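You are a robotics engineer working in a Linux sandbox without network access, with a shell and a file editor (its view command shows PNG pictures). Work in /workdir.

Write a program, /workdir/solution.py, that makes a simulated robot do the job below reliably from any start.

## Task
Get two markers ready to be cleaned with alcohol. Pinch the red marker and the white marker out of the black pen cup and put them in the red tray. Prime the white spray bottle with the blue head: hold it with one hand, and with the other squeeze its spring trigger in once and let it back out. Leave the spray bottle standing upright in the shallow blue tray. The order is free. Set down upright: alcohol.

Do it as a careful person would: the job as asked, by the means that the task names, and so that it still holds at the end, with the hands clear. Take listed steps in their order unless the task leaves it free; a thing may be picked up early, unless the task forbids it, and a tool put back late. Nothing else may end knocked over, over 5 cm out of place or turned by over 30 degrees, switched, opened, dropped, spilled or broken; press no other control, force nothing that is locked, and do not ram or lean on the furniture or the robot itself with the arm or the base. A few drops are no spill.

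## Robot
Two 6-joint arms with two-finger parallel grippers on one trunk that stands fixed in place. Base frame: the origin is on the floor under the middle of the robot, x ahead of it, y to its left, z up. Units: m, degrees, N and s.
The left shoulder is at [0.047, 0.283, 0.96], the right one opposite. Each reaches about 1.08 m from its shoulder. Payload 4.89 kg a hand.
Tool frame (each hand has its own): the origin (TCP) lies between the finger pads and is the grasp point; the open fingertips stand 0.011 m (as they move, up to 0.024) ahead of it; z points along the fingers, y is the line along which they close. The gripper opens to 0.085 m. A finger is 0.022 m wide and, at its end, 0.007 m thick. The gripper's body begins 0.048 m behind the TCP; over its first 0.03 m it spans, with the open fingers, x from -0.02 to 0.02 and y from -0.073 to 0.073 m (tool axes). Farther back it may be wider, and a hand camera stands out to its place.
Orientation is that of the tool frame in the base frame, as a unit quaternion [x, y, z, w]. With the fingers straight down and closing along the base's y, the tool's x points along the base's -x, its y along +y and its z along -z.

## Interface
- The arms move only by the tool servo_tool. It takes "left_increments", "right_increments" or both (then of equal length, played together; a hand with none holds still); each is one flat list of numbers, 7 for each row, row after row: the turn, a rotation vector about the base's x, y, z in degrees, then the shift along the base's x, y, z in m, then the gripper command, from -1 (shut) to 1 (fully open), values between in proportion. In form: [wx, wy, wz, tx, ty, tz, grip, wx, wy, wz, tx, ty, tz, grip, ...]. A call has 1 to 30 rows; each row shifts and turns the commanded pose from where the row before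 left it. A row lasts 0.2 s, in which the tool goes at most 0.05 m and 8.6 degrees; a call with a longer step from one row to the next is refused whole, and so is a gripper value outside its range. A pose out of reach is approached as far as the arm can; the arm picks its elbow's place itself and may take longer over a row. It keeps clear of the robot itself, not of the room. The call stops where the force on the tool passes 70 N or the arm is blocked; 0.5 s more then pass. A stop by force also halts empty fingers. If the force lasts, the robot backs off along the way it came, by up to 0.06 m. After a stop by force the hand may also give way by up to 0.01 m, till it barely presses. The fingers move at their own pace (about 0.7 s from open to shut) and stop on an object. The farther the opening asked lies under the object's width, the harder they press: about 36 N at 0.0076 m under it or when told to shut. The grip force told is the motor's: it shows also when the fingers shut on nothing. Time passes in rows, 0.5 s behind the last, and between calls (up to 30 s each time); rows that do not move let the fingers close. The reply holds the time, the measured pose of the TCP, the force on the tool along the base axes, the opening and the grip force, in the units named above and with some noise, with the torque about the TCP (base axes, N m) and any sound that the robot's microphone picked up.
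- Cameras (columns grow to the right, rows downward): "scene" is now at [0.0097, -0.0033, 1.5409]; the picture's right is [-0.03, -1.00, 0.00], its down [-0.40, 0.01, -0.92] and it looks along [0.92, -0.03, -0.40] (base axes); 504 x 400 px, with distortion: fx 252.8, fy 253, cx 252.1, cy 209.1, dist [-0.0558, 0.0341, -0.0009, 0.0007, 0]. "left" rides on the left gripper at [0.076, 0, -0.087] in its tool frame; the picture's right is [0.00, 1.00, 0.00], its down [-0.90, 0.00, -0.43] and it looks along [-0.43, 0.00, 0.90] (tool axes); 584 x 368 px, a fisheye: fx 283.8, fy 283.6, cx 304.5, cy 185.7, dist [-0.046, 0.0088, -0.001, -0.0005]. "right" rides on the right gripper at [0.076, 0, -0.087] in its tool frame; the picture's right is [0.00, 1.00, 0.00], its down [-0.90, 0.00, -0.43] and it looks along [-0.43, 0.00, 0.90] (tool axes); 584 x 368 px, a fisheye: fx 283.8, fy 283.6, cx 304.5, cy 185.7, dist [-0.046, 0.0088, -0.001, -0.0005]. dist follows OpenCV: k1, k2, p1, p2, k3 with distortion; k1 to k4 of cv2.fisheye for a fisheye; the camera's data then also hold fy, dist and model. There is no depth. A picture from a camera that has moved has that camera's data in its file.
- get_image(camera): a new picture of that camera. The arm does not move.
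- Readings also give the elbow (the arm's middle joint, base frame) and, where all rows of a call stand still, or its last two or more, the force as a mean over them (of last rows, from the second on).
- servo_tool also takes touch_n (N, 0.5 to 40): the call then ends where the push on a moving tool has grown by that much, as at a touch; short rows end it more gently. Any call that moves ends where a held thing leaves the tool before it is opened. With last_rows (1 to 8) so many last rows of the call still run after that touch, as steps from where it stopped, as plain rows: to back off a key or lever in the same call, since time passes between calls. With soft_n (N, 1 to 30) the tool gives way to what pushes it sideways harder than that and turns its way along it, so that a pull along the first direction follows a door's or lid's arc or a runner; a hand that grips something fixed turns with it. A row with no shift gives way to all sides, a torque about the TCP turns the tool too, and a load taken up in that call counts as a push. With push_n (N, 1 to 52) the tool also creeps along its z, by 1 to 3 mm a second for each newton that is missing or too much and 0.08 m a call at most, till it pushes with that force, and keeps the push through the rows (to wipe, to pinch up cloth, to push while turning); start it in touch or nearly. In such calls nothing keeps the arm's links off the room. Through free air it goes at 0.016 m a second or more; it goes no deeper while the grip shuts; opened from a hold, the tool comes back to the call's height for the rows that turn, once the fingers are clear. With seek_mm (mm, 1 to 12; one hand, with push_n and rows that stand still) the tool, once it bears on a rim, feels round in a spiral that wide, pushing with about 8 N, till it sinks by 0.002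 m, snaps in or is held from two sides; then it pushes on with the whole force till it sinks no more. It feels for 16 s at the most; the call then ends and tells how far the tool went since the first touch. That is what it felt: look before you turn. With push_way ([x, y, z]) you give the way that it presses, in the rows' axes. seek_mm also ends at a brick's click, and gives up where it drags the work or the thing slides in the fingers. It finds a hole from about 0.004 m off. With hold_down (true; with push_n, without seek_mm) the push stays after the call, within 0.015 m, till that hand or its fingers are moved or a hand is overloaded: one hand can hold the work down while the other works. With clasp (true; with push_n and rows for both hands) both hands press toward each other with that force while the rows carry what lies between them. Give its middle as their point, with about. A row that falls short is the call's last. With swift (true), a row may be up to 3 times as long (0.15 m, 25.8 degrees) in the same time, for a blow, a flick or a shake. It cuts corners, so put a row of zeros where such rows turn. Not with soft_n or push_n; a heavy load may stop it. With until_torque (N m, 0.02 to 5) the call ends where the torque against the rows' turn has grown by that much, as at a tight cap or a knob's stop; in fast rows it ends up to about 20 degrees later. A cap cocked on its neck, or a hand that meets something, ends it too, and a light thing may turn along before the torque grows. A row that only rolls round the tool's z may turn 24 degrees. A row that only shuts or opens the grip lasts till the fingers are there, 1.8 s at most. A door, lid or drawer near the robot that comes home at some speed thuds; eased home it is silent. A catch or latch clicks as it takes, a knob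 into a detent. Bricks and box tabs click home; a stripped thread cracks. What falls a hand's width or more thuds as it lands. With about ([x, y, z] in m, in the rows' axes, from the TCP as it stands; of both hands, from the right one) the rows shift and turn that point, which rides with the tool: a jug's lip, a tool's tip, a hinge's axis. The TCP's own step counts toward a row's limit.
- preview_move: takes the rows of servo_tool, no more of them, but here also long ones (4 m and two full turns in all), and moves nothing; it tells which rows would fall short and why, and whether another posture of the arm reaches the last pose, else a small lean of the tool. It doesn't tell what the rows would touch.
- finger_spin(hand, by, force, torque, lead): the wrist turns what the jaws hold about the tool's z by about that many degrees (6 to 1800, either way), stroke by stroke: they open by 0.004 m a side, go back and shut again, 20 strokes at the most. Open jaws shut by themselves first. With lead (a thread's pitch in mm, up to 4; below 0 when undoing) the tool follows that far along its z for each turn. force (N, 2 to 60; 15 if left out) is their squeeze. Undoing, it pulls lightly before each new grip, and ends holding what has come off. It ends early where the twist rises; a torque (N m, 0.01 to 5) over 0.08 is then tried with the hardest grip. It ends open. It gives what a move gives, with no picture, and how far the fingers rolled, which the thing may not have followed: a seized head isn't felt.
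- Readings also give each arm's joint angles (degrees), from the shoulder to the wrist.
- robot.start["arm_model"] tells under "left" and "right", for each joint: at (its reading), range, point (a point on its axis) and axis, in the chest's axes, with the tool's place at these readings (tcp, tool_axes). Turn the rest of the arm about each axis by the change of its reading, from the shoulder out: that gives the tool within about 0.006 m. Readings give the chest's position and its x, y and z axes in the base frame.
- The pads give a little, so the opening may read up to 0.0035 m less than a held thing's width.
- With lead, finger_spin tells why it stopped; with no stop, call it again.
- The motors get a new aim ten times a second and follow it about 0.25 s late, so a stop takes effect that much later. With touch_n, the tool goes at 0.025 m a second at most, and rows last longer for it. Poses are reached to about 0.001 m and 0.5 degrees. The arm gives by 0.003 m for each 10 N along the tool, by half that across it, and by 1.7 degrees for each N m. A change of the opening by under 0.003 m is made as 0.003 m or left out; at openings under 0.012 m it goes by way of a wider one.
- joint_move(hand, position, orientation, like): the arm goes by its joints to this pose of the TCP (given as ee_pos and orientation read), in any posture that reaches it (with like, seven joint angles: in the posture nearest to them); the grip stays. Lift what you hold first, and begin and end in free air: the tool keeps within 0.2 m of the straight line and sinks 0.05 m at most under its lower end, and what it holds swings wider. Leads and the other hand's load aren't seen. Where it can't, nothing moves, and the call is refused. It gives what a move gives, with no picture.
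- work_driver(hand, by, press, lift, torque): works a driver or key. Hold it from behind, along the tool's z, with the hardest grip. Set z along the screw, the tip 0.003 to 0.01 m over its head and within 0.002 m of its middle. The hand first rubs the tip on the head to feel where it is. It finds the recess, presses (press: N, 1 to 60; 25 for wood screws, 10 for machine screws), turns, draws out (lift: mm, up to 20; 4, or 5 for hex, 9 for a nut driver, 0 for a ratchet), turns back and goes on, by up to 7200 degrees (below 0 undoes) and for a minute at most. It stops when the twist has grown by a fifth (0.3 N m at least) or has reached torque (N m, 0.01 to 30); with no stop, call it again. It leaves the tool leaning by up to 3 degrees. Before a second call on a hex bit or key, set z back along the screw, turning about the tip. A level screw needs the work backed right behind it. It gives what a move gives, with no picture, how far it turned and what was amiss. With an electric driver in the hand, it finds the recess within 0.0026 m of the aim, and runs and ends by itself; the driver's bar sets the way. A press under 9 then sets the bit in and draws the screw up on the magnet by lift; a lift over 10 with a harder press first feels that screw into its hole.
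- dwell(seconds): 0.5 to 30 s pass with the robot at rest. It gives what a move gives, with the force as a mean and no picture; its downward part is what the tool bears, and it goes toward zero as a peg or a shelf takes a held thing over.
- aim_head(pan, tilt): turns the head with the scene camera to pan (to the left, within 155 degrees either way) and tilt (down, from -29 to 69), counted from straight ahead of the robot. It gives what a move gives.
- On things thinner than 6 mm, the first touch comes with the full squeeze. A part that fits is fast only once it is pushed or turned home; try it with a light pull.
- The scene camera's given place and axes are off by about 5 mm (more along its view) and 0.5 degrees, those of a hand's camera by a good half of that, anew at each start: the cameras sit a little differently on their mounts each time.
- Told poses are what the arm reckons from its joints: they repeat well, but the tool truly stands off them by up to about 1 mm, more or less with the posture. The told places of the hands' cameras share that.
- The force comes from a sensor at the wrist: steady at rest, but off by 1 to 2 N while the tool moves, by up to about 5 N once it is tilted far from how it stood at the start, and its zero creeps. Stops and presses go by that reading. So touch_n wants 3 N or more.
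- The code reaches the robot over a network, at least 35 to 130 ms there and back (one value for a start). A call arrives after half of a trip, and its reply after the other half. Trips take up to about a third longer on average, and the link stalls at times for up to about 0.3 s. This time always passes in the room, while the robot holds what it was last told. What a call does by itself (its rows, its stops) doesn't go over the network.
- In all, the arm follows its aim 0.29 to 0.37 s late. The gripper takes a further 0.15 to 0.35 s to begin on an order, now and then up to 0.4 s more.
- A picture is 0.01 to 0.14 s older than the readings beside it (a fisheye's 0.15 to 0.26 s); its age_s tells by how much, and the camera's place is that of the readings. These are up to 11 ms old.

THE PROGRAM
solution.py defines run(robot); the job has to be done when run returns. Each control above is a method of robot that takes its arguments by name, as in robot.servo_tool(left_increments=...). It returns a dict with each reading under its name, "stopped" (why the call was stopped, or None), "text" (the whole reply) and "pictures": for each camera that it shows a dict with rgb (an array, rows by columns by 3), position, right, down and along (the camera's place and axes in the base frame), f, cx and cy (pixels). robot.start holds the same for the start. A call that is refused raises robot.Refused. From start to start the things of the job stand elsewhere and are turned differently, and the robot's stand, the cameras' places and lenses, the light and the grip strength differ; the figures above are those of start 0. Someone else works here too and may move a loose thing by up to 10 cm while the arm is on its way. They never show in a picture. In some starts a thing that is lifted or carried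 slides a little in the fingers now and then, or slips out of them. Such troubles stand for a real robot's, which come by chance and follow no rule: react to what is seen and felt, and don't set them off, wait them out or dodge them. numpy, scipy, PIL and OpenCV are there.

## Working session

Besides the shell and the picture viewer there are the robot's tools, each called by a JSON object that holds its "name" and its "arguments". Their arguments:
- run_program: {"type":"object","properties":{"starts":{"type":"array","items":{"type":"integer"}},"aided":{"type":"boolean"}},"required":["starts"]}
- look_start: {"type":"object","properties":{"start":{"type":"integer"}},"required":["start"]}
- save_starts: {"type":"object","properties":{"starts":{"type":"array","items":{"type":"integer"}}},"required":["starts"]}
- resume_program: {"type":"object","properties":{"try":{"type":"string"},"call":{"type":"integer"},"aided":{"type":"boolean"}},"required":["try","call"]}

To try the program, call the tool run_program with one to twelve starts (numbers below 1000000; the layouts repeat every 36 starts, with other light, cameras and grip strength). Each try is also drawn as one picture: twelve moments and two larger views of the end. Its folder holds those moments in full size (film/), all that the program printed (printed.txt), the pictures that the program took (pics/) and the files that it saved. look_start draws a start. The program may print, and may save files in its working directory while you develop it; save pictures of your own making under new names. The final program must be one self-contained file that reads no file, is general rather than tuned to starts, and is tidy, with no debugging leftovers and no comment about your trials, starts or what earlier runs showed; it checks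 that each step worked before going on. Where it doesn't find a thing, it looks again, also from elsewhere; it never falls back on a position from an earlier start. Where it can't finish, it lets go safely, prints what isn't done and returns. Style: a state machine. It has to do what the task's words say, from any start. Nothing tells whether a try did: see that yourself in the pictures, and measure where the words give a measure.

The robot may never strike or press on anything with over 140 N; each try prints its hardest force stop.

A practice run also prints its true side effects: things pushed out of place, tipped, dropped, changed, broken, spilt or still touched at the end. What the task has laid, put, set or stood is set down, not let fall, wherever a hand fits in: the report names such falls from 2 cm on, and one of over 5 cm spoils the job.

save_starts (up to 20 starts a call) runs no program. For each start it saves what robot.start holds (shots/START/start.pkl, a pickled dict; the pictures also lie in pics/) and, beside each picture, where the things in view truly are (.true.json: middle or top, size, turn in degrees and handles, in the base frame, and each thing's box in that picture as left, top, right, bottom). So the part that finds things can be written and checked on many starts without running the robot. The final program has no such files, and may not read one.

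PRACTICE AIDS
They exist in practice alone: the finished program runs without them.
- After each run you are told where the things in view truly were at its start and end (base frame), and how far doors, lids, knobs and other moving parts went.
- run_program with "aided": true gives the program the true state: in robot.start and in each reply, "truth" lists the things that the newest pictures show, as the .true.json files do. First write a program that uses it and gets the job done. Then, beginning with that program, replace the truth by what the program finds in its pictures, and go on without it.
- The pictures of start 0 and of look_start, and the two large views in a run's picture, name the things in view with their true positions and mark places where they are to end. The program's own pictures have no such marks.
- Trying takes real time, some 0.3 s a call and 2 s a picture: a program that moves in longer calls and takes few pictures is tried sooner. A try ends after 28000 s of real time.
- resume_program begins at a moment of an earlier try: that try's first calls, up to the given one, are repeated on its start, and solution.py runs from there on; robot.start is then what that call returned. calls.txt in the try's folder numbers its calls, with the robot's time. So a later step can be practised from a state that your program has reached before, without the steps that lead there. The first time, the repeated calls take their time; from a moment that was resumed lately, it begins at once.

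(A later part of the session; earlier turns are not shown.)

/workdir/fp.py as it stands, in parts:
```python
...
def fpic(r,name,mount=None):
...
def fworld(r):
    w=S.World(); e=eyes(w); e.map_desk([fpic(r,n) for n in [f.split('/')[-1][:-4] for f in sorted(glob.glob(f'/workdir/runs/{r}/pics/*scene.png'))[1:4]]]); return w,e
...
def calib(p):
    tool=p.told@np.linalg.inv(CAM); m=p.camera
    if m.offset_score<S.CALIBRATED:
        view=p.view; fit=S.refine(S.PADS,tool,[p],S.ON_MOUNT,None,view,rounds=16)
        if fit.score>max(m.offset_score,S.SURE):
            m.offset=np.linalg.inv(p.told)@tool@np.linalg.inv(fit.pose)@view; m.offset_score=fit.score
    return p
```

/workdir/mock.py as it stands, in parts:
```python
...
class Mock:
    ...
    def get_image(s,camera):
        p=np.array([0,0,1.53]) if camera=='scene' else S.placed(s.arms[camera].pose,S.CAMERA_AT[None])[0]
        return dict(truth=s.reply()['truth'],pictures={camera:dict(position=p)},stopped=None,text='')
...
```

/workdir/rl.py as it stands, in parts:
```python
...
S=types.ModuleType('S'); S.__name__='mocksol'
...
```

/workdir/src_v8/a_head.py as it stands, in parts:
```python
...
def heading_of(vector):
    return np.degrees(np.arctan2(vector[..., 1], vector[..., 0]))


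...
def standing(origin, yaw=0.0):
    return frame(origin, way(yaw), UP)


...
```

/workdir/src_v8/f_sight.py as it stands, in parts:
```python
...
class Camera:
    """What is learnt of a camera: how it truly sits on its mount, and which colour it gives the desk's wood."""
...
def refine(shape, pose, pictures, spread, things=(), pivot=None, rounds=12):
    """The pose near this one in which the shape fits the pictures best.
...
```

View /tmp/m138.png

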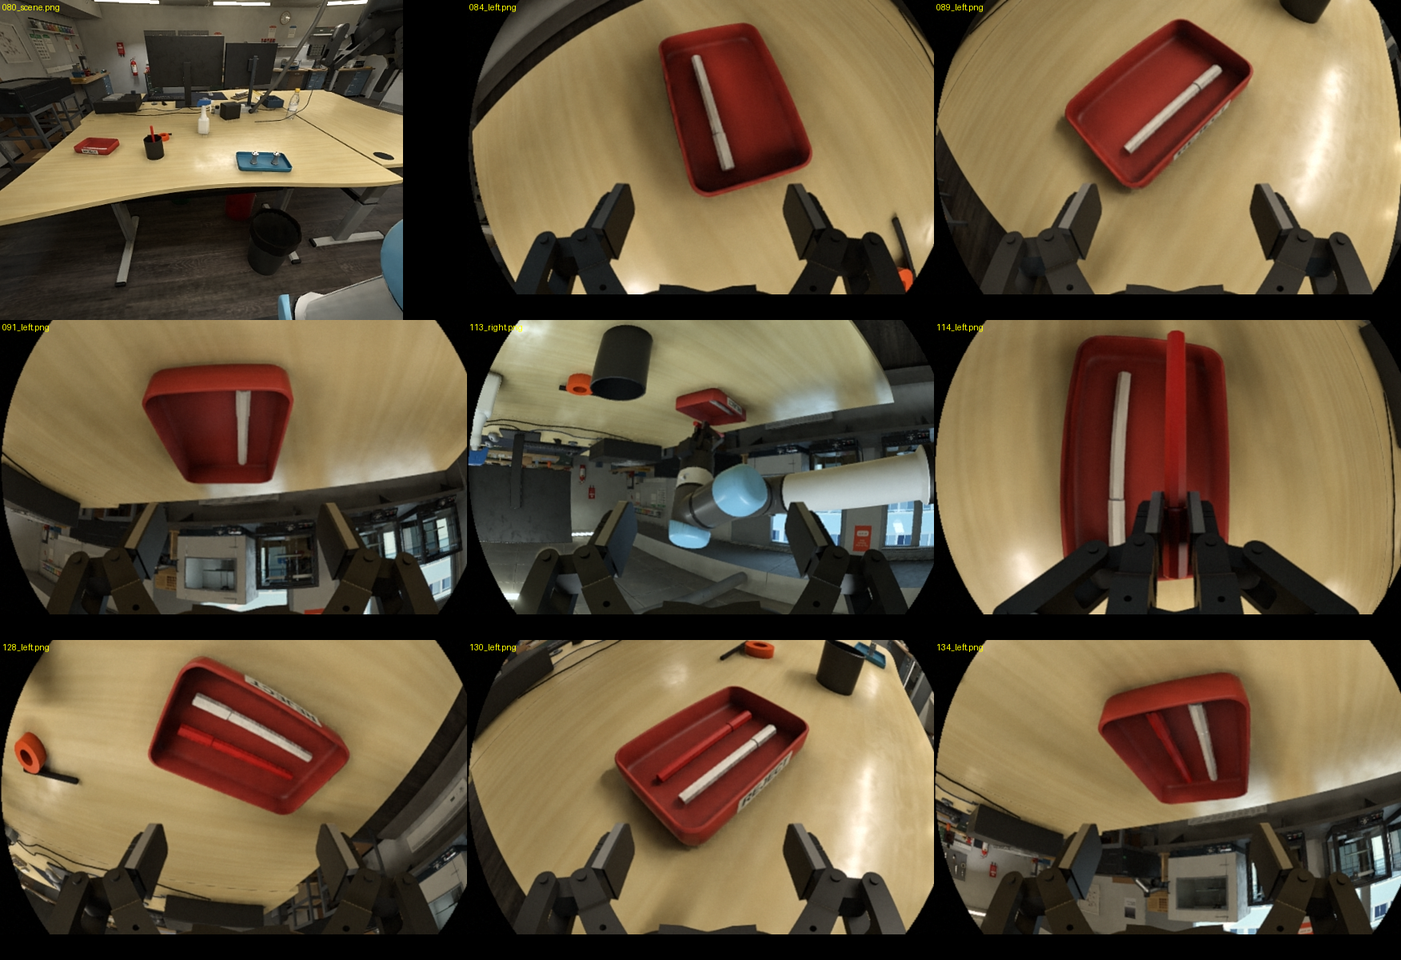

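```bash
cd /workdir && cat fp.py; cat src/f_sight.py
```

```text
"""replay from the pics of a final-build run (no arm clouds but the fingers)"""
from rl import *
import json
from PIL import Image
def fpic(r,name,mount=None):
    f=f'/workdir/runs/{r}/pics/{name}'
    d=json.load(open(f+'.json')); d['rgb']=np.asarray(Image.open(f+'.png').convert('RGB'))
    cl=S.Cloud(np.array([[0,0,-5.]]),np.array([0.01]))
    if d['model']=='fisheye':
        view=S.frame(*(np.array(d[k]) for k in ('position','right','along')))
        c=S.frame(S.CAMERA_AT,np.array([0,1.,0]),np.array([-np.sin(np.radians(25.5)),0,np.cos(np.radians(25.5))]))
        tool=view@np.linalg.inv(c); h=S.hand_balls(S.OPEN); cl=S.Cloud(S.placed(tool,h[:,:3]),h[:,3])
    return S.Picture(d,mount or S.Camera(),[cl])
def fworld(r):
    w=S.World(); e=eyes(w); e.map_desk([fpic(r,n) for n in [f.split('/')[-1][:-4] for f in sorted(glob.glob(f'/workdir/runs/{r}/pics/*scene.png'))[1:4]]]); return w,e
CAM=S.frame(S.CAMERA_AT,np.array([0,1.,0]),np.array([-np.sin(np.radians(25.5)),0,np.cos(np.radians(25.5))]))
def calib(p):
    tool=p.told@np.linalg.inv(CAM); m=p.camera
    if m.offset_score<S.CALIBRATED:
        view=p.view; fit=S.refine(S.PADS,tool,[p],S.ON_MOUNT,None,view,rounds=16)
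        if fit.score>max(m.offset_score,S.SURE):
            m.offset=np.linalg.inv(p.told)@tool@np.linalg.inv(fit.pose)@view; m.offset_score=fit.score
    return p
# ---------------------------------------------------------------- pictures

WOOD = np.array([215.0, 200.0, 150.0], np.float32)
WORK_AREA = np.array([point for point in Desk.POINTS[::3, ::3].reshape(-1, 3) if 0.55 < np.hypot(*point[:2]) < 1.1])


def ramp(values, zero, one):
    return np.clip((values - zero) / (one - zero), 0, 1)


class Camera:
    """What is learnt of a camera: how it truly sits on its mount, and which colour it gives the desk's wood."""

    def __init__(self):
        self.offset, self.offset_score = np.eye(4), 0.0
        self.samples = WOOD[None]

    def balance(self, rgb, samples):
        """Takes out the colour cast. Samples are seen where the desk may be; of them, the bright ones are wood."""
        self.samples = np.vstack([self.samples, samples])
        light = self.samples.sum(axis=1)
        rgb = rgb * WOOD / np.median(self.samples[light > 0.6 * np.percentile(light, 90)], axis=0)
        red, green, blue = np.moveaxis(rgb, -1, 0)
        wood = (red > 110) & (np.abs(green - 0.92 * red) < 0.11 * red) & (np.abs(blue - 0.67 * red) < 0.15 * red)
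        return rgb * WOOD / np.median(rgb[wood], axis=0) if wood.sum() > 500 else rgb


class Picture:
    """A picture with its colours balanced on the desk's wood, and the balls of the arms as they stood."""

    def __init__(self, data, camera, arms):
        self.told, self.camera = frame(*(np.array(data[key]) for key in ("position", "right", "along"))), camera
        self.focal, self.centre = np.array([data["f"], data["fy"]]), np.array([data["cx"], data["cy"]])
        self.distortion, self.fisheye = data["dist"], data["model"] == "fisheye"
        centres, radii = np.vstack([arm.centres for arm in arms]), np.concatenate([arm.radii for arm in arms])
        outside = np.linalg.norm(centres - self.position, axis=1) > radii + 0.025
        self.centres, self.radii = centres[outside], radii[outside] + 0.003
        self.rgb = cv2.GaussianBlur(np.asarray(data["rgb"], np.float32), (0, 0), 0.6)
        samples = self.sample(self.rgb, self.project(WORK_AREA[None]))[0]
        self.rgb = camera.balance(self.rgb, samples[self.shows(WORK_AREA)])

    @property
    def view(self):
        """The camera's true pose, as far as it is known by now."""
        return self.told @ self.camera.offset

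    @property
    def position(self):
        return self.view[:3, 3]

    @cached_property
    def colours(self):
        """For each colour, how well each pixel has it, from 0 to 1."""
        total = self.rgb.sum(axis=-1) + 10
        r, g, b = np.moveaxis(self.rgb, -1, 0) / total
        light, redness, coolness = total / WOOD.sum(), r - g - 2.5 * np.maximum(g - b, 0), b - r
        hue = (g - r) / np.maximum(coolness, 0.01)
        red = ramp(redness, 0.03, 0.15) * ramp(light, 0.06, 0.12)
        glow = redness * total
        red_around = cv2.blur(red * glow, (141, 141)) / np.maximum(cv2.blur(red, (141, 141)), 0.5)
        return {"red": red,
                "scarlet": ramp(glow - np.maximum(red_around, 20), 0, 55),
                "teal": ramp(coolness, 0.10, 0.22) * ramp(hue, 0.42, 0.54),
                "blue": ramp(coolness, 0.06, 0.22) * ramp(hue, 0.68, 0.56),
                "white": ramp(coolness, -0.095, -0.035) * ramp(coolness, 0.2, 0.12) * ramp(light, 0.35, 0.7),
                "grey": ramp(coolness, -0.08, -0.03) * ramp(coolness, 0.26, 0.14),
                "black": ramp(light, 0.55, 0.3) * ramp(redness * light, 0.05, 0.02) * ramp(coolness, 0.25, 0.15),
                "wood": ramp(light, 0.45, 0.6) * (r - g < 0.06) * (b > 0.2) * ((coolness < -0.06) | (light > 1.1))}

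    def project(self, points):
        x, y, z = np.moveaxis(((points - self.position) @ self.view[:3, :3]).astype(np.float32), -1, 0)
        k = self.distortion
        if self.fisheye:
            radius = np.hypot(x, y) + 1e-9
            angle = np.arctan2(radius, z)
            square = angle * angle
            scale = angle * (1 + square * (k[0] + square * (k[1] + square * (k[2] + square * k[3])))) / radius
            u, v, seen = x * scale, y * scale, angle < 1.04
        else:
            a, b = x / np.maximum(z, 0.01), y / np.maximum(z, 0.01)
            square = a * a + b * b
            scale = 1 + square * (k[0] + square * (k[1] + square * k[4]))
            u = a * scale + 2 * k[2] * a * b + k[3] * (square + 2 * a * a)
            v, seen = b * scale + k[2] * (square + 2 * b * b) + 2 * k[3] * a * b, square < 2.5
        return np.where(seen[..., None], np.stack([u, v], axis=-1) * self.focal + self.centre, -9).astype(np.float32)

    @staticmethod
    def sample(layer, pixels):
        """The layer's values at a table of pixels."""
        return cv2.remap(layer.astype(np.float32, copy=False), pixels, None, cv2.INTER_LINEAR)

    def shows(self, points, things=()):
        """Which points lie in the picture, hidden by neither the arms nor these things."""
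        pixels = self.project(points)
        shown = np.all((pixels > 6) & (pixels < np.subtract(self.rgb.shape[1::-1], 7)), axis=-1)
        rays, centres = points - self.position, self.centres - self.position
        along = np.clip(unit(rays) @ centres.T, 0, np.linalg.norm(rays, axis=1, keepdims=True))
        shown &= np.all(dot(centres, centres) + along * (along - 2 * unit(rays) @ centres.T) > self.radii ** 2, axis=1)
        if things:
            way_out = points[:, None] - np.arange(0.005, 0.25, 0.005)[:, None] * unit(rays)[:, None]
            ahead = dot(way_out - self.position, rays[:, None]) > 0
            for thing in things:
                low, high = thing.bounds()
                near = ahead & np.all((way_out > low - 0.002) & (way_out < high + 0.002), axis=-1)
                near[near] = thing.distance(way_out[near]) < 0.0015
                shown &= ~near.any(axis=1)
        return shown


# ---------------------------------------------------------------- fitting outlines

PROBE_PIXELS = np.array([-6.0, -2.5, -0.9, 0.9, 2.5, 6.0])
Fit = namedtuple("Fit", "score shown pose")


class Outline:
    """Probes just inside and outside the outline that a part has in a picture, fixed to the thing."""

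    def __init__(self, picture, part, pose, things=None):
        self.picture, self.layer = picture, picture.colours[part.colour]
        rays = placed(pose, part.corners) - picture.position
        sight = unit(rays.mean(axis=0))
        view = frame(sight, unit(np.cross(sight, picture.view[:3, 1])), sight)[:3, :3]
        flat = rays @ view[:, :2] / np.maximum(rays @ view[:, 2:], 0.01)
        hull = cv2.convexHull(flat.astype(np.float32), returnPoints=False).ravel()
        hull = np.append(hull, hull[0])
        marks = np.append(0, np.cumsum(np.linalg.norm(np.diff(flat[hull], axis=0), axis=1)))
        at = np.interp((np.arange(part.probes) + 0.5) / part.probes * marks[-1], marks, np.arange(len(hull)))
        start, edge = rays[hull[at.astype(int)]], np.diff(rays[hull], axis=0)[at.astype(int)]
        points = start + (at % 1)[:, None] * edge
        pixel = np.linalg.norm(points, axis=1, keepdims=True) / picture.focal[0]
        outward = unit(np.cross(edge, points))
        probes = points[:, None] + np.clip(pixel * PROBE_PIXELS, -0.006, 0.006)[..., None] * outward[:, None]
        if things is not None:
            probes = probes[picture.shows(points + picture.position, things)]
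        self.probes = placed(np.linalg.inv(pose), probes + picture.position)

    def contrast(self, poses):
        """For each pose, the sum over the probes of how much more the inside has the colour than the outside."""
        pixels = self.picture.project(placed(poses, self.probes[::2, [0, -1]].reshape(-1, 3)))
        values = self.picture.sample(self.layer, pixels)
        return 2 * np.sum(values[:, ::2] - values[:, 1::2], axis=1)

    def match(self, poses):
        """Like contrast, and sharper: it also asks for an edge right on the outline."""
        pixels = self.picture.project(placed(poses, self.probes.reshape(-1, 3)))
        deep, inner, _, _, outer, far = self.picture.sample(self.layer, pixels).reshape(len(poses), -1, 6).T
        rgb = self.picture.sample(self.picture.rgb, pixels).reshape(len(poses), -1, 6, 3)
        edge = np.linalg.norm(rgb[:, :, 2] - rgb[:, :, 3], axis=-1).T
        return np.sum(0.25 * (deep - far) + 0.25 * (inner - outer) + 0.6 * inner * edge / (edge + 40), axis=0)


def refine(shape, pose, pictures, spread, things=(), pivot=None, rounds=12):
    """The pose near this one in which the shape fits the pictures best.

    Spread tells how far it may shift along and turn about the axes of the pivot, which is level unless given.
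    """
    pivot = standing(placed(pose, shape.corners).mean(axis=0)) if pivot is None else pivot
    rest, spread = np.linalg.inv(pivot) @ pose, np.asarray(spread, float)
    random, mean, covariance = np.random.default_rng(0), np.zeros(6), np.eye(6)
    probes = len(pictures) * sum(part.probes for part in shape.parts)
    for remaining in range(rounds, -1, -1):
        pose = pivot @ twist(mean * spread) @ rest
        screens = things if things is None else [*things, *(Thing("", screen, pose) for screen in shape.screens)]
        outlines = [Outline(picture, part, pose, screens) for picture in pictures for part in shape.parts]
        outlines = [outline for outline in outlines if len(outline.probes)]
        shown = sum(len(outline.probes) for outline in outlines)
        if not remaining or not shown:
            score = sum(outline.match(pose[None])[0] for outline in outlines) / max(shown, 0.25 * probes)
            return Fit(score, shown / probes, pose)
        steps = random.multivariate_normal(mean, covariance, 30 * np.count_nonzero(spread), method="eigh")
        poses = pivot @ twist(steps * spread) @ rest
        scores = sum(outline.match(poses) for outline in outlines) / shown
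        best = steps[np.argsort(0.002 * dot(steps, steps) - scores)[:len(steps) // 7]]
        covariance = 0.2 * covariance + 0.8 * (best - mean).T @ (best - mean) / len(best)
        mean = best.mean(axis=0)


def search(shape, pictures, rests, places, count=4):
    """The few best poses, well apart, of those that the rests take when they are shifted to the places."""
    part, found = shape.parts[0], []
    hints = [cv2.dilate(picture.colours[part.colour], np.ones((7, 7))) for picture in pictures]
    tiles = np.unique(np.rint(places / 0.12), axis=0, return_inverse=True)[1].ravel()
    for rest in rests:
        corners = placed(rest, part.corners)
        middles = places + np.average(corners, axis=0, weights=ramp(corners[:, 2], *corners[:, 2].max() - [0.2, 0]))
        likely = sum(picture.sample(hint, picture.project(middles[None]))[0] > 0.3
                     for picture, hint in zip(pictures, hints))
        for tile in np.unique(tiles[likely > 0]):
            poses = shifted(rest, places[(tiles == tile) & (likely > 0)])
            middle = shifted(rest, (poses[:, :3, 3] - rest[:3, 3]).mean(axis=0))
            scores = sum(Outline(picture, part, middle).contrast(poses) for picture in pictures for part in shape.parts)
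            found.append((scores.max(), poses[scores.argmax()]))
    best = []
    for _, pose in sorted(found, key=lambda pair: -pair[0]):
        if all(shape.offset(pose, other) > 0.02 for other in best):
            best.append(pose)
            if len(best) == count:
                break
    return best


# ---------------------------------------------------------------- finding and measuring

BETTER, GONE, FOUND, PLAIN, SURE, CALIBRATED = 0.05, 0.16, 0.25, 0.4, 0.45, 0.6
REACH, STRAY, NEAR = 1.3, 0.25, 0.13
PADS = Shape([rod(OPEN, 0, 0.01)], [Part("black", np.column_stack(combinations(
    [-0.0105, 0.0105], [0.043 * side, 0.0445 * side], [-0.0285, 0.009])), 48) for side in (-1, 1)])
# How far a fit may shift and turn a thing, along and about x, y and z.
FLAT, ROUND = np.array([0.008, 0.008, 0, 0, 0, 8]), np.array([0.006, 0.006, 0, 0, 0, 0])
FREE, ON_MOUNT = np.array([0.004, 0.004, 0.003, 4, 4, 4]), np.array([0.003, 0.003, 0.005, 0, 0, 0.3])
SLIDING, SWINGING = np.array([0.001, 0.001, 0.006, 0.5, 1, 0]), np.array([0.003, 0.001, 0.006, 0.5, 4, 0])
SPINNING = np.array([0, 0, 0, 0.5, 0, 3])


def grid(middle, radius, spacing, z=DESK):
    """Places on a level disc."""
    x, y = combinations(*[np.arange(-radius, radius + 1e-9, spacing)] * 2)
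    return triple(middle[0] + x, middle[1] + y, z)[np.hypot(x, y) <= radius]


def upright_rests(count, span=360):
    return standing(np.zeros(3), np.arange(count) * span / count)


def leaning_rests(tilts, count, span=360):
    """Poses of a marker that leans by these angles, with its foot on the floor."""
    heading, tilt = combinations(np.arange(count) * span / count, tilts)
    axis = way(heading, tilt - 90.0)
    origin = axis * MARKER_HALF * np.where(tilt[:, None] < 45, 1, UP)
    return frame(origin + MARKER_RADIUS * np.sin(np.radians(tilt))[:, None] * UP, way(heading, tilt), axis)


class Eyes:
    """Takes pictures and keeps the world's things up to date with them."""

    def __init__(self, robot, world):
        self.robot, self.world = robot, world
        self.cameras = {name: Camera() for name in ("scene", "left", "right")}

    def shoot(self, name):
        """A new picture. Where it shows the open fingers' pads, they tell how the camera sits on its hand."""
        arms, camera = self.world.arms, self.cameras[name]
        picture = Picture(self.robot.get_image(camera=name)["pictures"][name], camera, [arm.cloud() for arm in arms])
        for arm in arms:
            if arm.name == name and arm.width > OPEN - 0.001 and camera.offset_score < CALIBRATED:
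                view = picture.view
                fit = refine(PADS, arm.pose, [picture], ON_MOUNT, None, view, rounds=16)
                if fit.score > max(camera.offset_score, SURE):
                    camera.offset = np.linalg.inv(picture.told) @ arm.pose @ np.linalg.inv(fit.pose) @ view
                    camera.offset_score = fit.score
        return picture

    def map_desk(self, pictures):
        points = Desk.POINTS.reshape(-1, 3)
        bare = np.zeros(Desk.POINTS.shape[:2], bool)
        for picture in pictures:
            wood = picture.sample(picture.colours["wood"], picture.project(Desk.POINTS)) > 0.5
            wood[wood] = picture.shows(points[wood.ravel()])
            bare |= wood
        labels = ndimage.label(ndimage.binary_opening(bare, iterations=2))[0]
        if not labels.any():
            raise Setback("the desk is not in sight")
        bare &= ndimage.binary_dilation(labels == np.bincount(labels[labels > 0]).argmax(), iterations=2)
        bearing, reach = heading_of(Desk.POINTS).astype(int) // 2 + 90, np.linalg.norm(Desk.POINTS[..., :2], axis=-1)
        edge = np.full(181, np.inf)
        np.minimum.at(edge, bearing[bare], reach[bare])
        self.world.desk = Desk(reach >= ndimage.grey_opening(edge, 7)[bearing], bare)

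    def fit(self, thing, pictures, spread, pose=None, pivot=None):
        pose = thing.pose if pose is None else pose
        return refine(thing.shape, pose, pictures, spread, self.world.measured(thing), pivot)

    def kinds(self, thing, places):
        """The ways in which a thing may rest at these places: poses at the origin, places, spread and likelihood."""
        world = self.world
        if thing.shape is CUP:
            return [(upright_rests(1), places, ROUND, 1)]
        if thing.shape.load is None:
            return [(upright_rests(15, 180), places, FLAT, 1)]
        places = world.floor(places)
        if thing.shape is BOTTLE:
            lying = [upright_rests(45) @ rest for rest in BOTTLE_LYING]
            return [(upright_rests(18), places, FLAT, 1), *((rests, places, FLAT, 0.8) for rests in lying),
                    (np.vstack(lying)[::2], places, FREE, 0.65)]
        kinds = [(leaning_rests([90], 18, 180), places, FLAT, 1), (leaning_rests([78], 24), places, FREE, 0.8)]
        if np.any(world.cup.surrounds(places)):
            feet = world.floor(grid(world.cup.place, CUP_RADIUS - 0.01, 0.003))
            kinds[:0] = [(leaning_rests([0], 1), feet, ROUND, 1), (leaning_rests([5, 20, 35], 12), feet, FREE, 0.8)]
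        return kinds

    def possible(self, thing, pose):
        """Whether a marker or the bottle can have this pose without reaching into something else."""
        if thing.shape.load is None:
            return True
        centres, radii = placed(pose, thing.shape.load[:, :3]), thing.shape.load[:, 3]
        others = [*self.world.measured(thing), self.world.desk]
        return all(np.min(other.distance(centres) - radii) > -0.004 for other in others)

    def find(self, thing, pictures, places):
        """The best fit of a thing at about one of these places; None if the pictures do not show it there."""
        fits = []
        for rests, spots, spread, likelihood in self.kinds(thing, places):
            for pose in search(thing.shape, pictures, rests, spots):
                fit = self.fit(thing, pictures, spread, pose)
                if fit.score > FOUND and self.possible(thing, fit.pose):
                    fits.append((likelihood * fit.score * fit.shown ** 0.5, fit))
            if any(fit.score > SURE for _, fit in fits):
                break
        return max(fits, key=lambda pair: pair[0])[1] if fits else None

    def locate(self, thing, pictures):
        """Places a thing roughly: not far from where it was or, if it is missing, anywhere on the desk."""
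        desk = self.world.desk
        places = grid(np.zeros(2), REACH, 0.01) if thing.pose is None else grid(thing.place, STRAY, 0.01)
        places = places[desk.read(desk.beyond, places) < 0.03]
        for miss in thing.misses:
            places = places[np.linalg.norm(places - miss, axis=1) > 0.08]
        if len(places) and (fit := self.find(thing, pictures, places)):
            self.world.put(thing, fit.pose, ROUGH)

    def measure(self, thing, pictures):
        if fit := self.find(thing, pictures, grid(thing.place, NEAR, 0.005)):
            self.world.put(thing, fit.pose, 0.0)
            thing.score, thing.misses = fit.score, []
            if thing is self.world.blue_tray:
                self.find_figures(pictures)

    def find_figures(self, pictures):
        world, tray = self.world, self.world.blue_tray
        places = grid(tray.place, BLUE_HALF[0], 0.003)
        world.figures = []
        for pose in search(FIGURE, pictures, upright_rests(1), world.floor(places[tray.surrounds(places)]), count=6):
            figure = Thing("figure", FIGURE, pose)
            fit = self.fit(figure, pictures, ROUND)
            stands_free = all(other.distance(fit.pose[:3, 3] + 0.01 * UP) > 0.01 for other in world.measured(None))
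            if fit.score * fit.shown > 0.17 and stands_free:
                figure.pose = fit.pose
                world.figures.append(figure)

    def has_moved(self, thing, pictures, tolerance):
        """Whether the pictures show that a thing has left its place. From close by, a vessel has to show plainly."""
        least = min(PLAIN, 0.7 * thing.score) if thing in self.world.vessels and pictures[0].fisheye else GONE
        fit = self.fit(thing, pictures, FLAT)
        shift, sight = fit.pose[:3, 3] - thing.place, unit((thing.place - pictures[0].position) * [1, 1, 0])
        shift -= 0.5 * (shift @ sight) * sight
        return fit.shown > 0.15 and (fit.score < least or np.linalg.norm(shift) > tolerance)

    def fit_hold(self, arm, pictures, seeds, spread):
        """The best fit of the held thing near these poses; the spread's z is along its slide, y across the pads."""
        across, fits = np.cross([0, 1, 0], arm.slide_way), []
        for pose in seeds:
            turned_tool = pose @ np.linalg.inv(arm.hold)
            pivot = frame(arm.pose[:3, 3], turned_tool[:3, :3] @ across, turned_tool[:3, :3] @ arm.slide_way)
            fits.append(self.fit(arm.held, pictures, spread, pose, pivot))
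        return max(fits, key=lambda fit: fit.score * fit.shown ** 0.5)

    def swung_seeds(self, arm, side_views):
        """For each turn about the fingers' closing line, the best pose of the held thing anywhere between them."""
        slide, depth = combinations(np.arange(0, 0.11, 0.004), np.arange(-0.056, 0.025, 0.004))
        steps = slide[:, None] * arm.slide_way + depth[:, None] * unit(UP - arm.slide_way[2] * arm.slide_way)
        tools = arm.pose @ twist(np.arange(-40, 41, 10.0)[:, None] * [0, 0, 0, 0, 1, 0])
        return [pose for tool in tools
                for pose in search(arm.held.shape, side_views, [tool @ arm.hold], steps @ tool[:3, :3].T, count=1)]

    def find_slid(self, arm, own_view, side_views):
        """The pose of the held thing if the pictures show that it has slid in the fingers, else None."""
        thing, pictures, down = arm.held, [own_view, *side_views], arm.pose[:3, :3] @ arm.slide_way
        here = self.fit(thing, pictures, FREE / 4)
        seeds = [shifted(thing.pose, slide * down) for slide in (0, 0.02, 0.04, 0.065, 0.09)]
        slid = self.fit_hold(arm, pictures, seeds, SLIDING)
        spread = SWINGING + SPINNING * (thing.shape is BOTTLE and arm.width < 2 * BODY_HALF[1] - 0.004)
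        swung = self.fit_hold(arm, pictures, [thing.pose, slid.pose, *self.swung_seeds(arm, side_views)], spread)
        if swung.score > max(here.score + BETTER, slid.score + BETTER, FOUND):
            pose = swung.pose
        elif slid.score > max(here.score + BETTER, FOUND):
            pose = shifted(thing.pose, (slid.pose[:3, 3] - thing.place) @ down * down)
        else:
            return None
        return pose if thing.shape.offset(pose, thing.pose) > 0.004 else None
```

```bash
cd /workdir && cat > /tmp/t138.py <<'E'
import sys; sys.path.insert(0,'/workdir')
from fp import *
r='043_start138'
w,e=fworld(r)
cams={'left':S.Camera(),'right':S.Camera()}
pose=S.standing(np.array([0.925,0.455,S.DESK]),-105.)
for names in (['012_right','016_right','021_right'],['025_left','028_left','032_left'],['036_left','039_left','041_left'],['069_left'],['084_left','089_left','091_left'],['095_left','097_left','099_left'],['114_left'],['128_left','130_left','134_left']):
    pics=[calib(fpic(r,n,cams[n.split('_')[1]])) if n not in('069_left','114_left') else fpic(r,n,cams['left']) for n in names]
    f=S.refine(w.red_tray.shape,pose,pics,S.FLAT,[])
    print(names,round(f.score,2),round(f.shown,2),f.pose[:2,3].round(4),round(float(S.heading_of(f.pose[:3,0])),1))
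E
python3 /tmp/t138.py
```

```text
['012_right', '016_right', '021_right'] 0.89 0.42 [0.924 0.459] -104.2
['025_left', '028_left', '032_left'] 0.68 1.0 [0.925 0.456] -104.7
['036_left', '039_left', '041_left'] 0.63 0.43 [0.922 0.455] -104.3
['069_left'] 0.64 0.91 [0.926 0.458] -104.1
['084_left', '089_left', '091_left'] 0.8 1.0 [0.926 0.456] -104.5
['095_left', '097_left', '099_left'] 0.65 0.53 [0.924 0.457] -104.6
['114_left'] 0.66 0.92 [0.926 0.458] -104.4
['128_left', '130_left', '134_left'] 0.72 1.0 [0.921 0.456] -105.1
```

```bash
cd /workdir && cp solution.py final_v8.py && cat > solution.py <<'E'
def run(robot):
    print(robot.start["text"])
    for c in ("left", "right"):
        r = robot.get_image(camera=c)
        print([ (t.get("name"), t.get("middle")) for t in r["truth"]] if isinstance(r["truth"], list) else r["truth"])
E
grep -n "PINCH_RELEASE\|LAY_HOVER =" src/*.py | head; sed -n '/^def lay_cost\|^def plan_lay(/,/^def plan_lay_aside/p' src/d_plan.py | head -90
```

```text
src/d_plan.py:47:PINCH_OPEN, PINCH_RELEASE, PINCH_RUN = 0.040, 0.023, 0.07
src/d_plan.py:48:LAY_HOVER = 0.055
src/d_plan.py:84:    gap = world.clearance(arm, raised, PINCH_RELEASE, load, without=[marker])
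src/g_job.py:241:            driver.release(arm, PINCH_RELEASE)
def plan_lay(world, arm, flipped, marker, hold, site):
    """The best tool pose in which the marker, held like this, lies flat in the red tray or on a site of its size."""
    end, skew, across, bank = combinations([0, 180], np.arange(-36, 37, 12.0), np.arange(-0.033, 0.034, 0.0055),
                                           np.arange(-30, 31, 15.0))
    axis = way(end + skew)
    middle = across[:, None] * way(skew + 90)
    inside = -np.maximum(*(rim_distance(middle + sign * MARKER_HALF * axis, RED_HALF, TRAY_CORNER) for sign in (-1, 1)))
    inside -= TRAY_WALL + MARKER_RADIUS
    facing = hold[:3, :3].T @ [0, 0, -1.0]
    upward = np.cos(np.radians(bank))[:, None] * UP + np.sin(np.radians(bank))[:, None] * np.cross(axis, UP)
    poses = site @ frame(middle, upward, axis) @ standing(np.zeros(3), -heading_of(facing)) @ np.linalg.inv(hold)
    load = load_balls(marker.shape, hold)
    marker_low = placed(poses, load[:, :3])[..., 2].min(axis=1) - MARKER_RADIUS
    drop = np.maximum(marker_low - lowest_pad(poses, 2 * MARKER_RADIUS) + 0.001, 0)
    poses = shifted(poses, (world.floor(site[:3, 3])[2] + drop - marker_low)[:, None] * UP)
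    joints = arm.inverse(poses, flipped)
    cost = strain(joints) + strain(arm.inverse(shifted(poses, LAY_HOVER * UP), flipped))
    cost += 2 * shortfall(inside, 0.012) + 40 * drop + np.abs(bank) / 40 + np.abs(skew) / 40 + world.whim(len(end))
    if not any(world.red_tray.surrounds(other.place) for other in world.things([marker]) if other in world.markers):
        cost += 4 * shortfall(np.abs(across), 0.016)
    cost += 5 * (drop > 0.017)
    cost[(inside < 0.002) | (drop > 0.04)] = np.inf
    keep = np.argsort(cost)[:min(200, np.isfinite(cost).sum())]
    raised = arm.inverse(shifted(poses[keep], 0.006 * UP), flipped)
    gap = world.clearance(arm, raised, PINCH_RELEASE, load, without=[marker])
    cost = np.where(gap > 0.002, cost[keep] + 3 * shortfall(gap, 0.008), np.inf)
    if not np.isfinite(cost).any():
        return None
    return Lay(cost.min(), poses[keep][cost.argmin()])


def plan_pinch(world, marker):
    """The best way to pinch a marker where it stands or lies so that the same hand can lay it in the red tray."""
    heading, pitch, along, depth, side = combinations(np.arange(0, 360, 7.5), [30, 45, 60, 75, 89],
                                                      [0.040, 0.054, 0, -0.040], [0.010, 0.004], [1, -1])
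    z, axis = way(heading, pitch), marker.pose[:3, 2]
    y = np.cross(z, axis)
    origin = marker.place + along[:, None] * axis - (fingertip(2 * MARKER_RADIUS) - depth)[:, None] * z
    poses = frame(origin, np.cross(unit(y) * side[:, None], z), z)
    rise = np.maximum(world.floor(origin)[:, 2] + 0.0015 - lowest_pad(poses, 2 * MARKER_RADIUS, PINCH_OPEN), 0)
    poses = shifted(poses, rise[:, None] * UP)
    cost = (0.010 - depth + rise) * 150 + np.abs(along) * 10 + np.abs(unit(y)[:, 2]) + world.whim(len(y))
    keep = (np.linalg.norm(y, axis=1) > 0.6) & (world.cup.distance(origin + 0.015 * z) > 0.008) & (rise < depth - 0.001)
    lift = 0.05 * UP
    if world.cup.surrounds(marker.place):
        keep &= origin[:, 2] > DESK + CUP_HEIGHT + 0.02
        lift = (DESK + CUP_HEIGHT + MARKER_SAG + 0.022 - marker.lowest) * UP
    poses, cost, options = poses[keep], cost[keep], []
    for arm, flipped in itertools.product(world.arms, (False, True)):
        joints = arm.inverse(poses, flipped)
        total = cost + strain(joints) + strain(arm.inverse(shifted(poses, lift), flipped)) + 0.3 * flipped
        total += np.linalg.norm(world.red_tray.place - arm.mount)
        joints[~np.isfinite(total)] = np.nan
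        gap = world.clearance(arm, joints, 2 * MARKER_RADIUS, without=[marker])
        joints[gap < 0.001] = np.nan
        gap = np.minimum(gap, world.clearance(arm, joints, PINCH_OPEN, without=[marker]))
        total += 3 * shortfall(gap, 0.007)
        options += [Pinch(total[i], arm, flipped, poses[i], lift) for i in np.flatnonzero(gap > 0.001)]
    best, lays = None, {}
    for option in sorted(options, key=lambda option: option.cost):
        if best and option.cost > best.cost - 0.3 or len(lays) > 120:
            break
        _, arm, flipped, pose, _ = option
        hold = np.linalg.inv(pose) @ marker.pose
        key = (arm.name, flipped, *np.rint(hold[:3, 2] * 12), *np.rint(hold[:3, 3] * 200))
        if key not in lays:
            lays[key] = plan_lay(world, arm, flipped, marker, hold, world.red_tray.pose)
        if not lays[key] or best and option.cost + lays[key].cost > best.cost:
            continue
        way_in = world.sweep(arm, flipped, backed(pose, PINCH_RUN), pose, width=PINCH_OPEN, without=[marker])
        way_out = world.sweep(arm, flipped, pose, shifted(pose, lift), width=2 * MARKER_RADIUS, without=[marker])
        if min(*way_in, *way_out) > 0.001:
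            best = option._replace(cost=option.cost + lays[key].cost)
    return best


# ---------------------------------------------------------------- plans for the bottle

FOOT, BODY, SHOULDER, BELOW_TRIGGER, NECK = 0.014, 0.075, 0.119, 0.130, 0.137
FACES = (0, 180, 90, -90)
GRIP_RUN, GRIP_LIFT, NARROW = 0.09, 0.04, 0.043
KNUCKLE_DEPTH, KNUCKLE_HALF = 0.031, 0.0195
TRAY_HOVER = FIGURE_HEIGHT + BOTTLE_SAG + 0.003
TRIGGER_MIDDLE, TRIGGER_HEIGHT, TRIGGER_RUN, HAND_GAP = 0.015, 0.147, 0.10, 0.015
REGRIP_COST = 3.0
LEVEL_ROLL = 100.0  # A hand rolled farther points back at the robot and cannot carry a load level from there.


class Grip:
    """A way to hold the bottle by its body, shoulder or neck. Face 0 is from behind, 180 from the nozzle's side.
```

{"name": "resume_program", "arguments": {"try": "043_start138", "call": 91, "aided": true}}

```text
start 138: the program ran to its end; ended at 250 s after 2 calls; force stops 0; side effects: marker a0 is still touched; reject tray is still touched; picture: runs/044_start138/film.png
truly, at the start (base frame, m): alcohol sprayer middle [1.044, -0.159, 1.156], turned 71.0 degrees; alcohol sprayer trigger middle [1.034, -0.187, 1.217], turned to -0.0 degrees (shut 0.0, open 20.0); drip tray top [0.67, -0.383, 1.054], turned 80.0 degrees; marker pen middle [0.824, 0.13, 1.129], turned 0.0 degrees; red tray middle [0.925, 0.455, 1.067], turned -105.0 degrees; marker pen middle [0.803, 0.142, 1.129], turned 0.0 degrees; wet resin figure middle [0.677, -0.344, 1.08], turned -100.0 degrees; pen cup middle [0.81, 0.13, 1.097], turned 0.0 degrees
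truly, at the end (base frame, m): alcohol sprayer middle [1.044, -0.159, 1.156], turned 71.0 degrees; drip tray top [0.67, -0.383, 1.054], turned 80.0 degrees; marker pen middle [0.935, 0.45, 1.07], turned -18.0 degrees; red tray middle [0.925, 0.455, 1.067], turned -105.0 degrees; marker pen middle [0.903, 0.459, 1.061], turned -17.0 degrees; pen cup middle [0.81, 0.13, 1.097], turned 0.0 degrees; marker pen middle [1.05, 0.125, 1.057], turned 0.0 degrees; tape roll middle [1.0, 0.1, 1.062], turned 0.0 degrees
truly, parts that move: alcohol sprayer trigger turns from 0 (shut) to 20 (open) degrees: -0 at the start, -0 to -0 on the way, -0 at the end
t: 250.1
left_ee_pos: [0.9203, 0.4077, 1.0828]
left_orientation: [0.737, 0.612, 0.281, -0.058]
left_wrist_force: [0.0, -0.7, 3.6]
left_moment: [-0.09, 0.12, 0.04]
left_grip_width: 0.0136
left_grip_force: 26.7
left_joint angles: [-1.3, 43.2, 0.0, 50.3, 116.4, 114.9, -107.0]
left_elbow: [0.351, 0.42, 1.2699]
right_ee_pos: [0.5856, 0.1034, 1.3101]
right_orientation: [-0.335, 0.802, 0.189, 0.457]
right_wrist_force: [-1.1, 0.5, 1.9]
right_moment: [-0.27, 0.13, -0.12]
right_grip_width: 0.0851
right_grip_force: 0.0
right_joint angles: [30.2, 10.0, 0.0, 84.4, 152.8, 77.3, -8.0]
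right_elbow: [0.1199, -0.377, 1.3791]
left joints allow a turn about the tool's z of: [60.0, -280.0]
chest position: [-0.0001, -0.0001, 0.96]
chest axes: [[1.0, 0.0, 0.0], [0.0, 1.0, 0.0], [0.0, 0.0, 1.0]]
head pan, tilt: [-6.9, 35.1]
stopped in row 10 (left hand): the force on the tool changed by as much as was asked; the commanded pose now lies on the row's line, as far along as the tool got
[('alcohol sprayer', None), ('drip tray', None), ('marker pen', None), ('red tray', None), ('marker pen', None), ('pen cup', None), ('tape roll', None)]
[('alcohol sprayer', None), ('drip tray', None), ('marker pen', None), ('red tray', None), ('marker pen', None), ('pen cup', None), ('marker pen', None), ('tape roll', None)]
```

{"name": "resume_program", "arguments": {"try": "043_start138", "call": 93, "aided": true}}

```text
start 138: the program ran to its end; ended at 254 s after 2 calls; force stops 0; side effects: marker a0 is still touched; reject tray is still touched; picture: runs/045_start138/film.png
truly, at the start (base frame, m): alcohol sprayer middle [1.044, -0.159, 1.156], turned 71.0 degrees; alcohol sprayer trigger middle [1.034, -0.187, 1.217], turned to -0.0 degrees (shut 0.0, open 20.0); drip tray top [0.67, -0.383, 1.054], turned 80.0 degrees; marker pen middle [0.824, 0.13, 1.129], turned 0.0 degrees; red tray middle [0.925, 0.455, 1.067], turned -105.0 degrees; marker pen middle [0.803, 0.142, 1.129], turned 0.0 degrees; wet resin figure middle [0.677, -0.344, 1.08], turned -100.0 degrees; pen cup middle [0.81, 0.13, 1.097], turned 0.0 degrees
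truly, at the end (base frame, m): alcohol sprayer middle [1.044, -0.159, 1.156], turned 71.0 degrees; drip tray top [0.67, -0.383, 1.054], turned 80.0 degrees; marker pen middle [0.941, 0.448, 1.06], turned 167.0 degrees; red tray middle [0.92, 0.456, 1.067], turned -105.0 degrees; marker pen middle [0.9, 0.459, 1.061], turned -24.0 degrees; pen cup middle [0.81, 0.13, 1.097], turned 0.0 degrees; marker pen middle [1.05, 0.125, 1.057], turned 0.0 degrees; tape roll middle [1.0, 0.1, 1.062], turned 0.0 degrees
truly, parts that move: alcohol sprayer trigger turns from 0 (shut) to 20 (open) degrees: -0 at the start, -0 to -0 on the way, -0 at the end
t: 254.3
left_ee_pos: [0.9202, 0.4076, 1.0839]
left_orientation: [0.737, 0.612, 0.281, -0.058]
left_wrist_force: [0.0, -1.0, 4.8]
left_mean force: [0.19, -1.05, 4.36]
left_moment: [-0.01, 0.12, 0.07]
left_grip_width: 0.0231
left_grip_force: 0.1
left_joint angles: [-1.3, 43.2, 0.0, 50.2, 116.3, 114.9, -107.0]
left_elbow: [0.3509, 0.42, 1.2701]
right_ee_pos: [0.5855, 0.1032, 1.31]
right_orientation: [-0.335, 0.802, 0.189, 0.457]
right_wrist_force: [-1.1, 0.7, 1.6]
right_mean force: [-1.19, 0.61, 1.64]
right_moment: [-0.26, 0.1, -0.13]
right_grip_width: 0.0851
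right_grip_force: 0.1
right_joint angles: [30.2, 10.0, 0.0, 84.4, 152.8, 77.3, -8.0]
right_elbow: [0.1201, -0.3768, 1.3791]
left joints allow a turn about the tool's z of: [60.0, -280.0]
chest position: [-0.0002, -0.0001, 0.96]
chest axes: [[1.0, 0.0, 0.0001], [0.0, 1.0, 0.0], [-0.0001, 0.0, 1.0]]
head pan, tilt: [-6.9, 35.1]
[('alcohol sprayer', None), ('drip tray', None), ('marker pen', None), ('red tray', None), ('marker pen', None), ('pen cup', None), ('marker pen', None), ('tape roll', None)]
[('alcohol sprayer', None), ('drip tray', None), ('marker pen', None), ('red tray', None), ('marker pen', None), ('pen cup', None), ('marker pen', None), ('tape roll', None)]
```

```bash
cd /workdir && cp final_v8.py solution.py; sed -n '/^def lowest_pad/,/^def plan_lay/p' src/d_plan.py; grep -n -A6 "^def fingertip" src/*.py; cat src/e_drive.py
```

```text
def lowest_pad(poses, *widths):
    """The height of the fingertips' lowest point in these tool poses, at any of these openings."""
    pads = np.vstack([hand_balls(width)[:PAD_BALLS] for width in widths])
    return np.min(placed(poses, pads[:, :3])[..., 2] - pads[:, 3], axis=1)


def plan_lay(world, arm, flipped, marker, hold, site):
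src/b_arm.py:20:def fingertip(width):
src/b_arm.py-21-    """How far the fingertips stand ahead of the TCP at this opening."""
src/b_arm.py-22-    return np.sqrt(0.0571 ** 2 - (width / 2 - 0.005) ** 2) - 0.032
src/b_arm.py-23-
src/b_arm.py-24-
src/b_arm.py-25-def hand_balls(width):
src/b_arm.py-26-    """Balls that fill the hand, in the tool frame: fingers, palm, camera and barrel."""
# ---------------------------------------------------------------- moving

ROW_SHIFT, ROW_TURN, ROWS_A_CALL = 0.035, 7.0, 30
TOUCH, BUMP = 4.0, 8.0


class Driver:
    """Moves the arms and the head, keeps the readings up to date, and raises a Setback where a move fails."""

    def __init__(self, robot, world):
        self.robot, self.world, self.heard = robot, world, ""
        self.note(robot.start)
        for arm in world.arms:
            arm.asked_width = arm.width

    def note(self, reply):
        self.heard = str(reply.get("heard", ""))
        for arm in self.world.arms:
            arm.update(reply)

    def call(self, control, **arguments):
        """Returns why the call was stopped, if it was."""
        try:
            reply = control(**arguments)
        except self.robot.Refused as refusal:
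            raise Setback(f"a call was refused: {refusal}") from None
        self.note(reply)
        if "held thing left" in reply["text"]:
            self.note(self.robot.dwell(seconds=1.5))  # The fingers may still catch it by a narrower part.
        for arm in self.world.arms:
            thing = arm.held
            if thing and arm.width < 0.3 * arm.held_width:
                arm.held = None
                thing.pose, thing.doubt = shifted(thing.pose, (DESK - thing.lowest) * UP), ROUGH
                raise Setback(f"the {thing.name} slipped out of the {arm.name} hand")
            if thing and arm.width < arm.held_width - 0.008:
                arm.held_width = arm.width
                raise Setback(f"the {thing.name} has slid far in the {arm.name} hand")
        return reply["stopped"]

    def servo(self, arm, poses, **options):
        poses = np.concatenate([arm.pose[None], poses])
        rows = np.column_stack([turn_between(poses[:-1], poses[1:]), np.diff(poses[:, :3, 3], axis=0),
                                np.full(len(poses) - 1, np.clip(2 * arm.asked_width / OPEN - 1, -1, 1))])
        return self.call(self.robot.servo_tool, **{f"{arm.name}_increments": rows.ravel().tolist()}, **options)

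    def glide(self, arm, poses, speed=1.0, joints=None):
        """Goes through the poses, easing in and out."""
        distance, angle = apart(poses[:-1], poses[1:])
        if joints is not None:
            angle = np.maximum(angle, np.abs(np.diff(joints, axis=0)).max(axis=1))
        marks = np.append(0, np.cumsum(np.maximum(distance / ROW_SHIFT, angle / ROW_TURN) + 1e-6)) / speed
        count = int(marks[-1]) + 4
        pace = np.clip(np.minimum(np.arange(count), np.arange(count)[::-1]) + 1, 0, 3)
        stops = np.minimum(marks[-1] * np.cumsum(np.append(pace, 0)) / pace.sum(), marks[-1])
        axes = Slerp(marks, Rotation.from_matrix(poses[:, :3, :3]))(stops).as_matrix()
        origins = np.column_stack([np.interp(stops, marks, values) for values in poses[:, :3, 3].T])
        rows = frame(origins, axes[:, :, 0], axes[:, :, 2])
        for part in np.array_split(rows, -(-len(rows) // ROWS_A_CALL)):
            stopped = self.servo(arm, part)
            distance, angle = apart(arm.pose, part[-1])
            if stopped or distance > 0.008 or angle > 4:
                raise Setback(f"the {arm.name} arm did not arrive: {stopped or 'it fell short'}")

    def straight(self, arm, pose, speed=0.4):
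        self.glide(arm, np.array([arm.pose, pose]), speed)

    def follow(self, arm, legs):
        if legs is None:
            raise Setback(f"there is no clear way for the {arm.name} arm")
        for joints in legs:
            if np.abs(joints[-1] - joints[0]).max() > 0.05:
                self.glide(arm, arm.forward(joints), 0.65 if arm.held else 1.0, joints)

    def travel(self, arm, joints):
        """Goes to these joint angles round what is in the way, flipping the wrist on the way if they ask for it."""
        flipped = bool(joints[4] < 0)
        if np.isnan(joints[0]):
            raise Setback(f"a pose is out of the {arm.name} arm's reach")
        if flipped != arm.flipped:
            self.travel(arm, GATE[arm.flipped])
            gate = arm.forward(GATE[flipped])
            self.call(self.robot.joint_move, hand=arm.name, position=gate[:3, 3].tolist(),
                      orientation=Rotation.from_matrix(gate[:3, :3]).as_quat().tolist(),
                      like=np.insert(GATE[flipped], 2, 0).tolist())
            if flipped != arm.flipped:
                raise Setback(f"the {arm.name} wrist did not flip")
        if not (legs := self.world.route(arm, joints)):
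            self.back_out(arm)
        self.follow(arm, legs or self.world.route(arm, joints) or self.world.route(arm, joints, scatter=True))

    def feel(self, arm, pose, force=BUMP, step=0.005):
        """Goes slowly and straight to the pose; tells whether the hand or its load touched something on the way."""
        poses = line(arm.pose, pose, max(step, apart(arm.pose, pose)[0] / (ROWS_A_CALL - 3)))
        return self.servo(arm, np.concatenate([poses[1:], poses[-1:]]), touch_n=force) is not None

    def back_out(self, arm):
        """Draws a hand that is close to something back or up, whichever leads into the clear."""
        if self.world.clearance(arm, arm.joints, load=arm.load, sag=arm.sag)[0] < 0.035:
            goals = [shifted(arm.pose, 0.06 * UP)] + [backed(arm.pose, GRIP_RUN)] * (not arm.held)
            gaps = [self.world.sweep(arm, arm.flipped, arm.pose, goal, load=arm.load) for goal in goals]
            self.feel(arm, goals[np.argmax([gap.mean() + gap.min() for gap in gaps])])

    def park(self, arm):
        if np.abs(arm.joints - REST[arm.flipped]).max() > 3:
            self.travel(arm, REST[arm.flipped])

    def set_width(self, arm, width):
        """Moves the fingers and waits till they are there."""
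        if abs(width - arm.asked_width) > 0.002:
            arm.asked_width = width
            self.servo(arm, np.array([arm.pose] * 7))

    def grasp(self, arm, thing, width, hold):
        """Shuts the fingers on a thing of this width, or opens them again if they do not find it."""
        before = arm.asked_width
        self.set_width(arm, 0.0)
        found = arm.width
        if not width - 0.005 < found < width + 0.004:
            self.set_width(arm, before)
            self.world.mistrust(thing)
            raise Setback(f"the fingers shut at {found:.3f} m, which is not the {thing.name}")
        arm.held, arm.hold, arm.held_width = thing, hold, found
        arm.slide_way = unit(-arm.pose[2, :3] * [1, 0, 1])

    def release(self, arm, width):
        if arm.held:
            arm.held.doubt, arm.held = SLIGHT, None
        self.set_width(arm, width)

    def let_go(self, arm):
        """Lowers whatever the fingers pinch till it is borne, and opens them a little."""
        self.feel(arm, shifted(arm.pose, (DESK - arm.pose[2, 3]) * UP), TOUCH)
        self.release(arm, min(arm.width + 0.02, OPEN))

    def aim_head(self, pan):
        self.call(self.robot.aim_head, pan=float(pan), tilt=35.0)
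```

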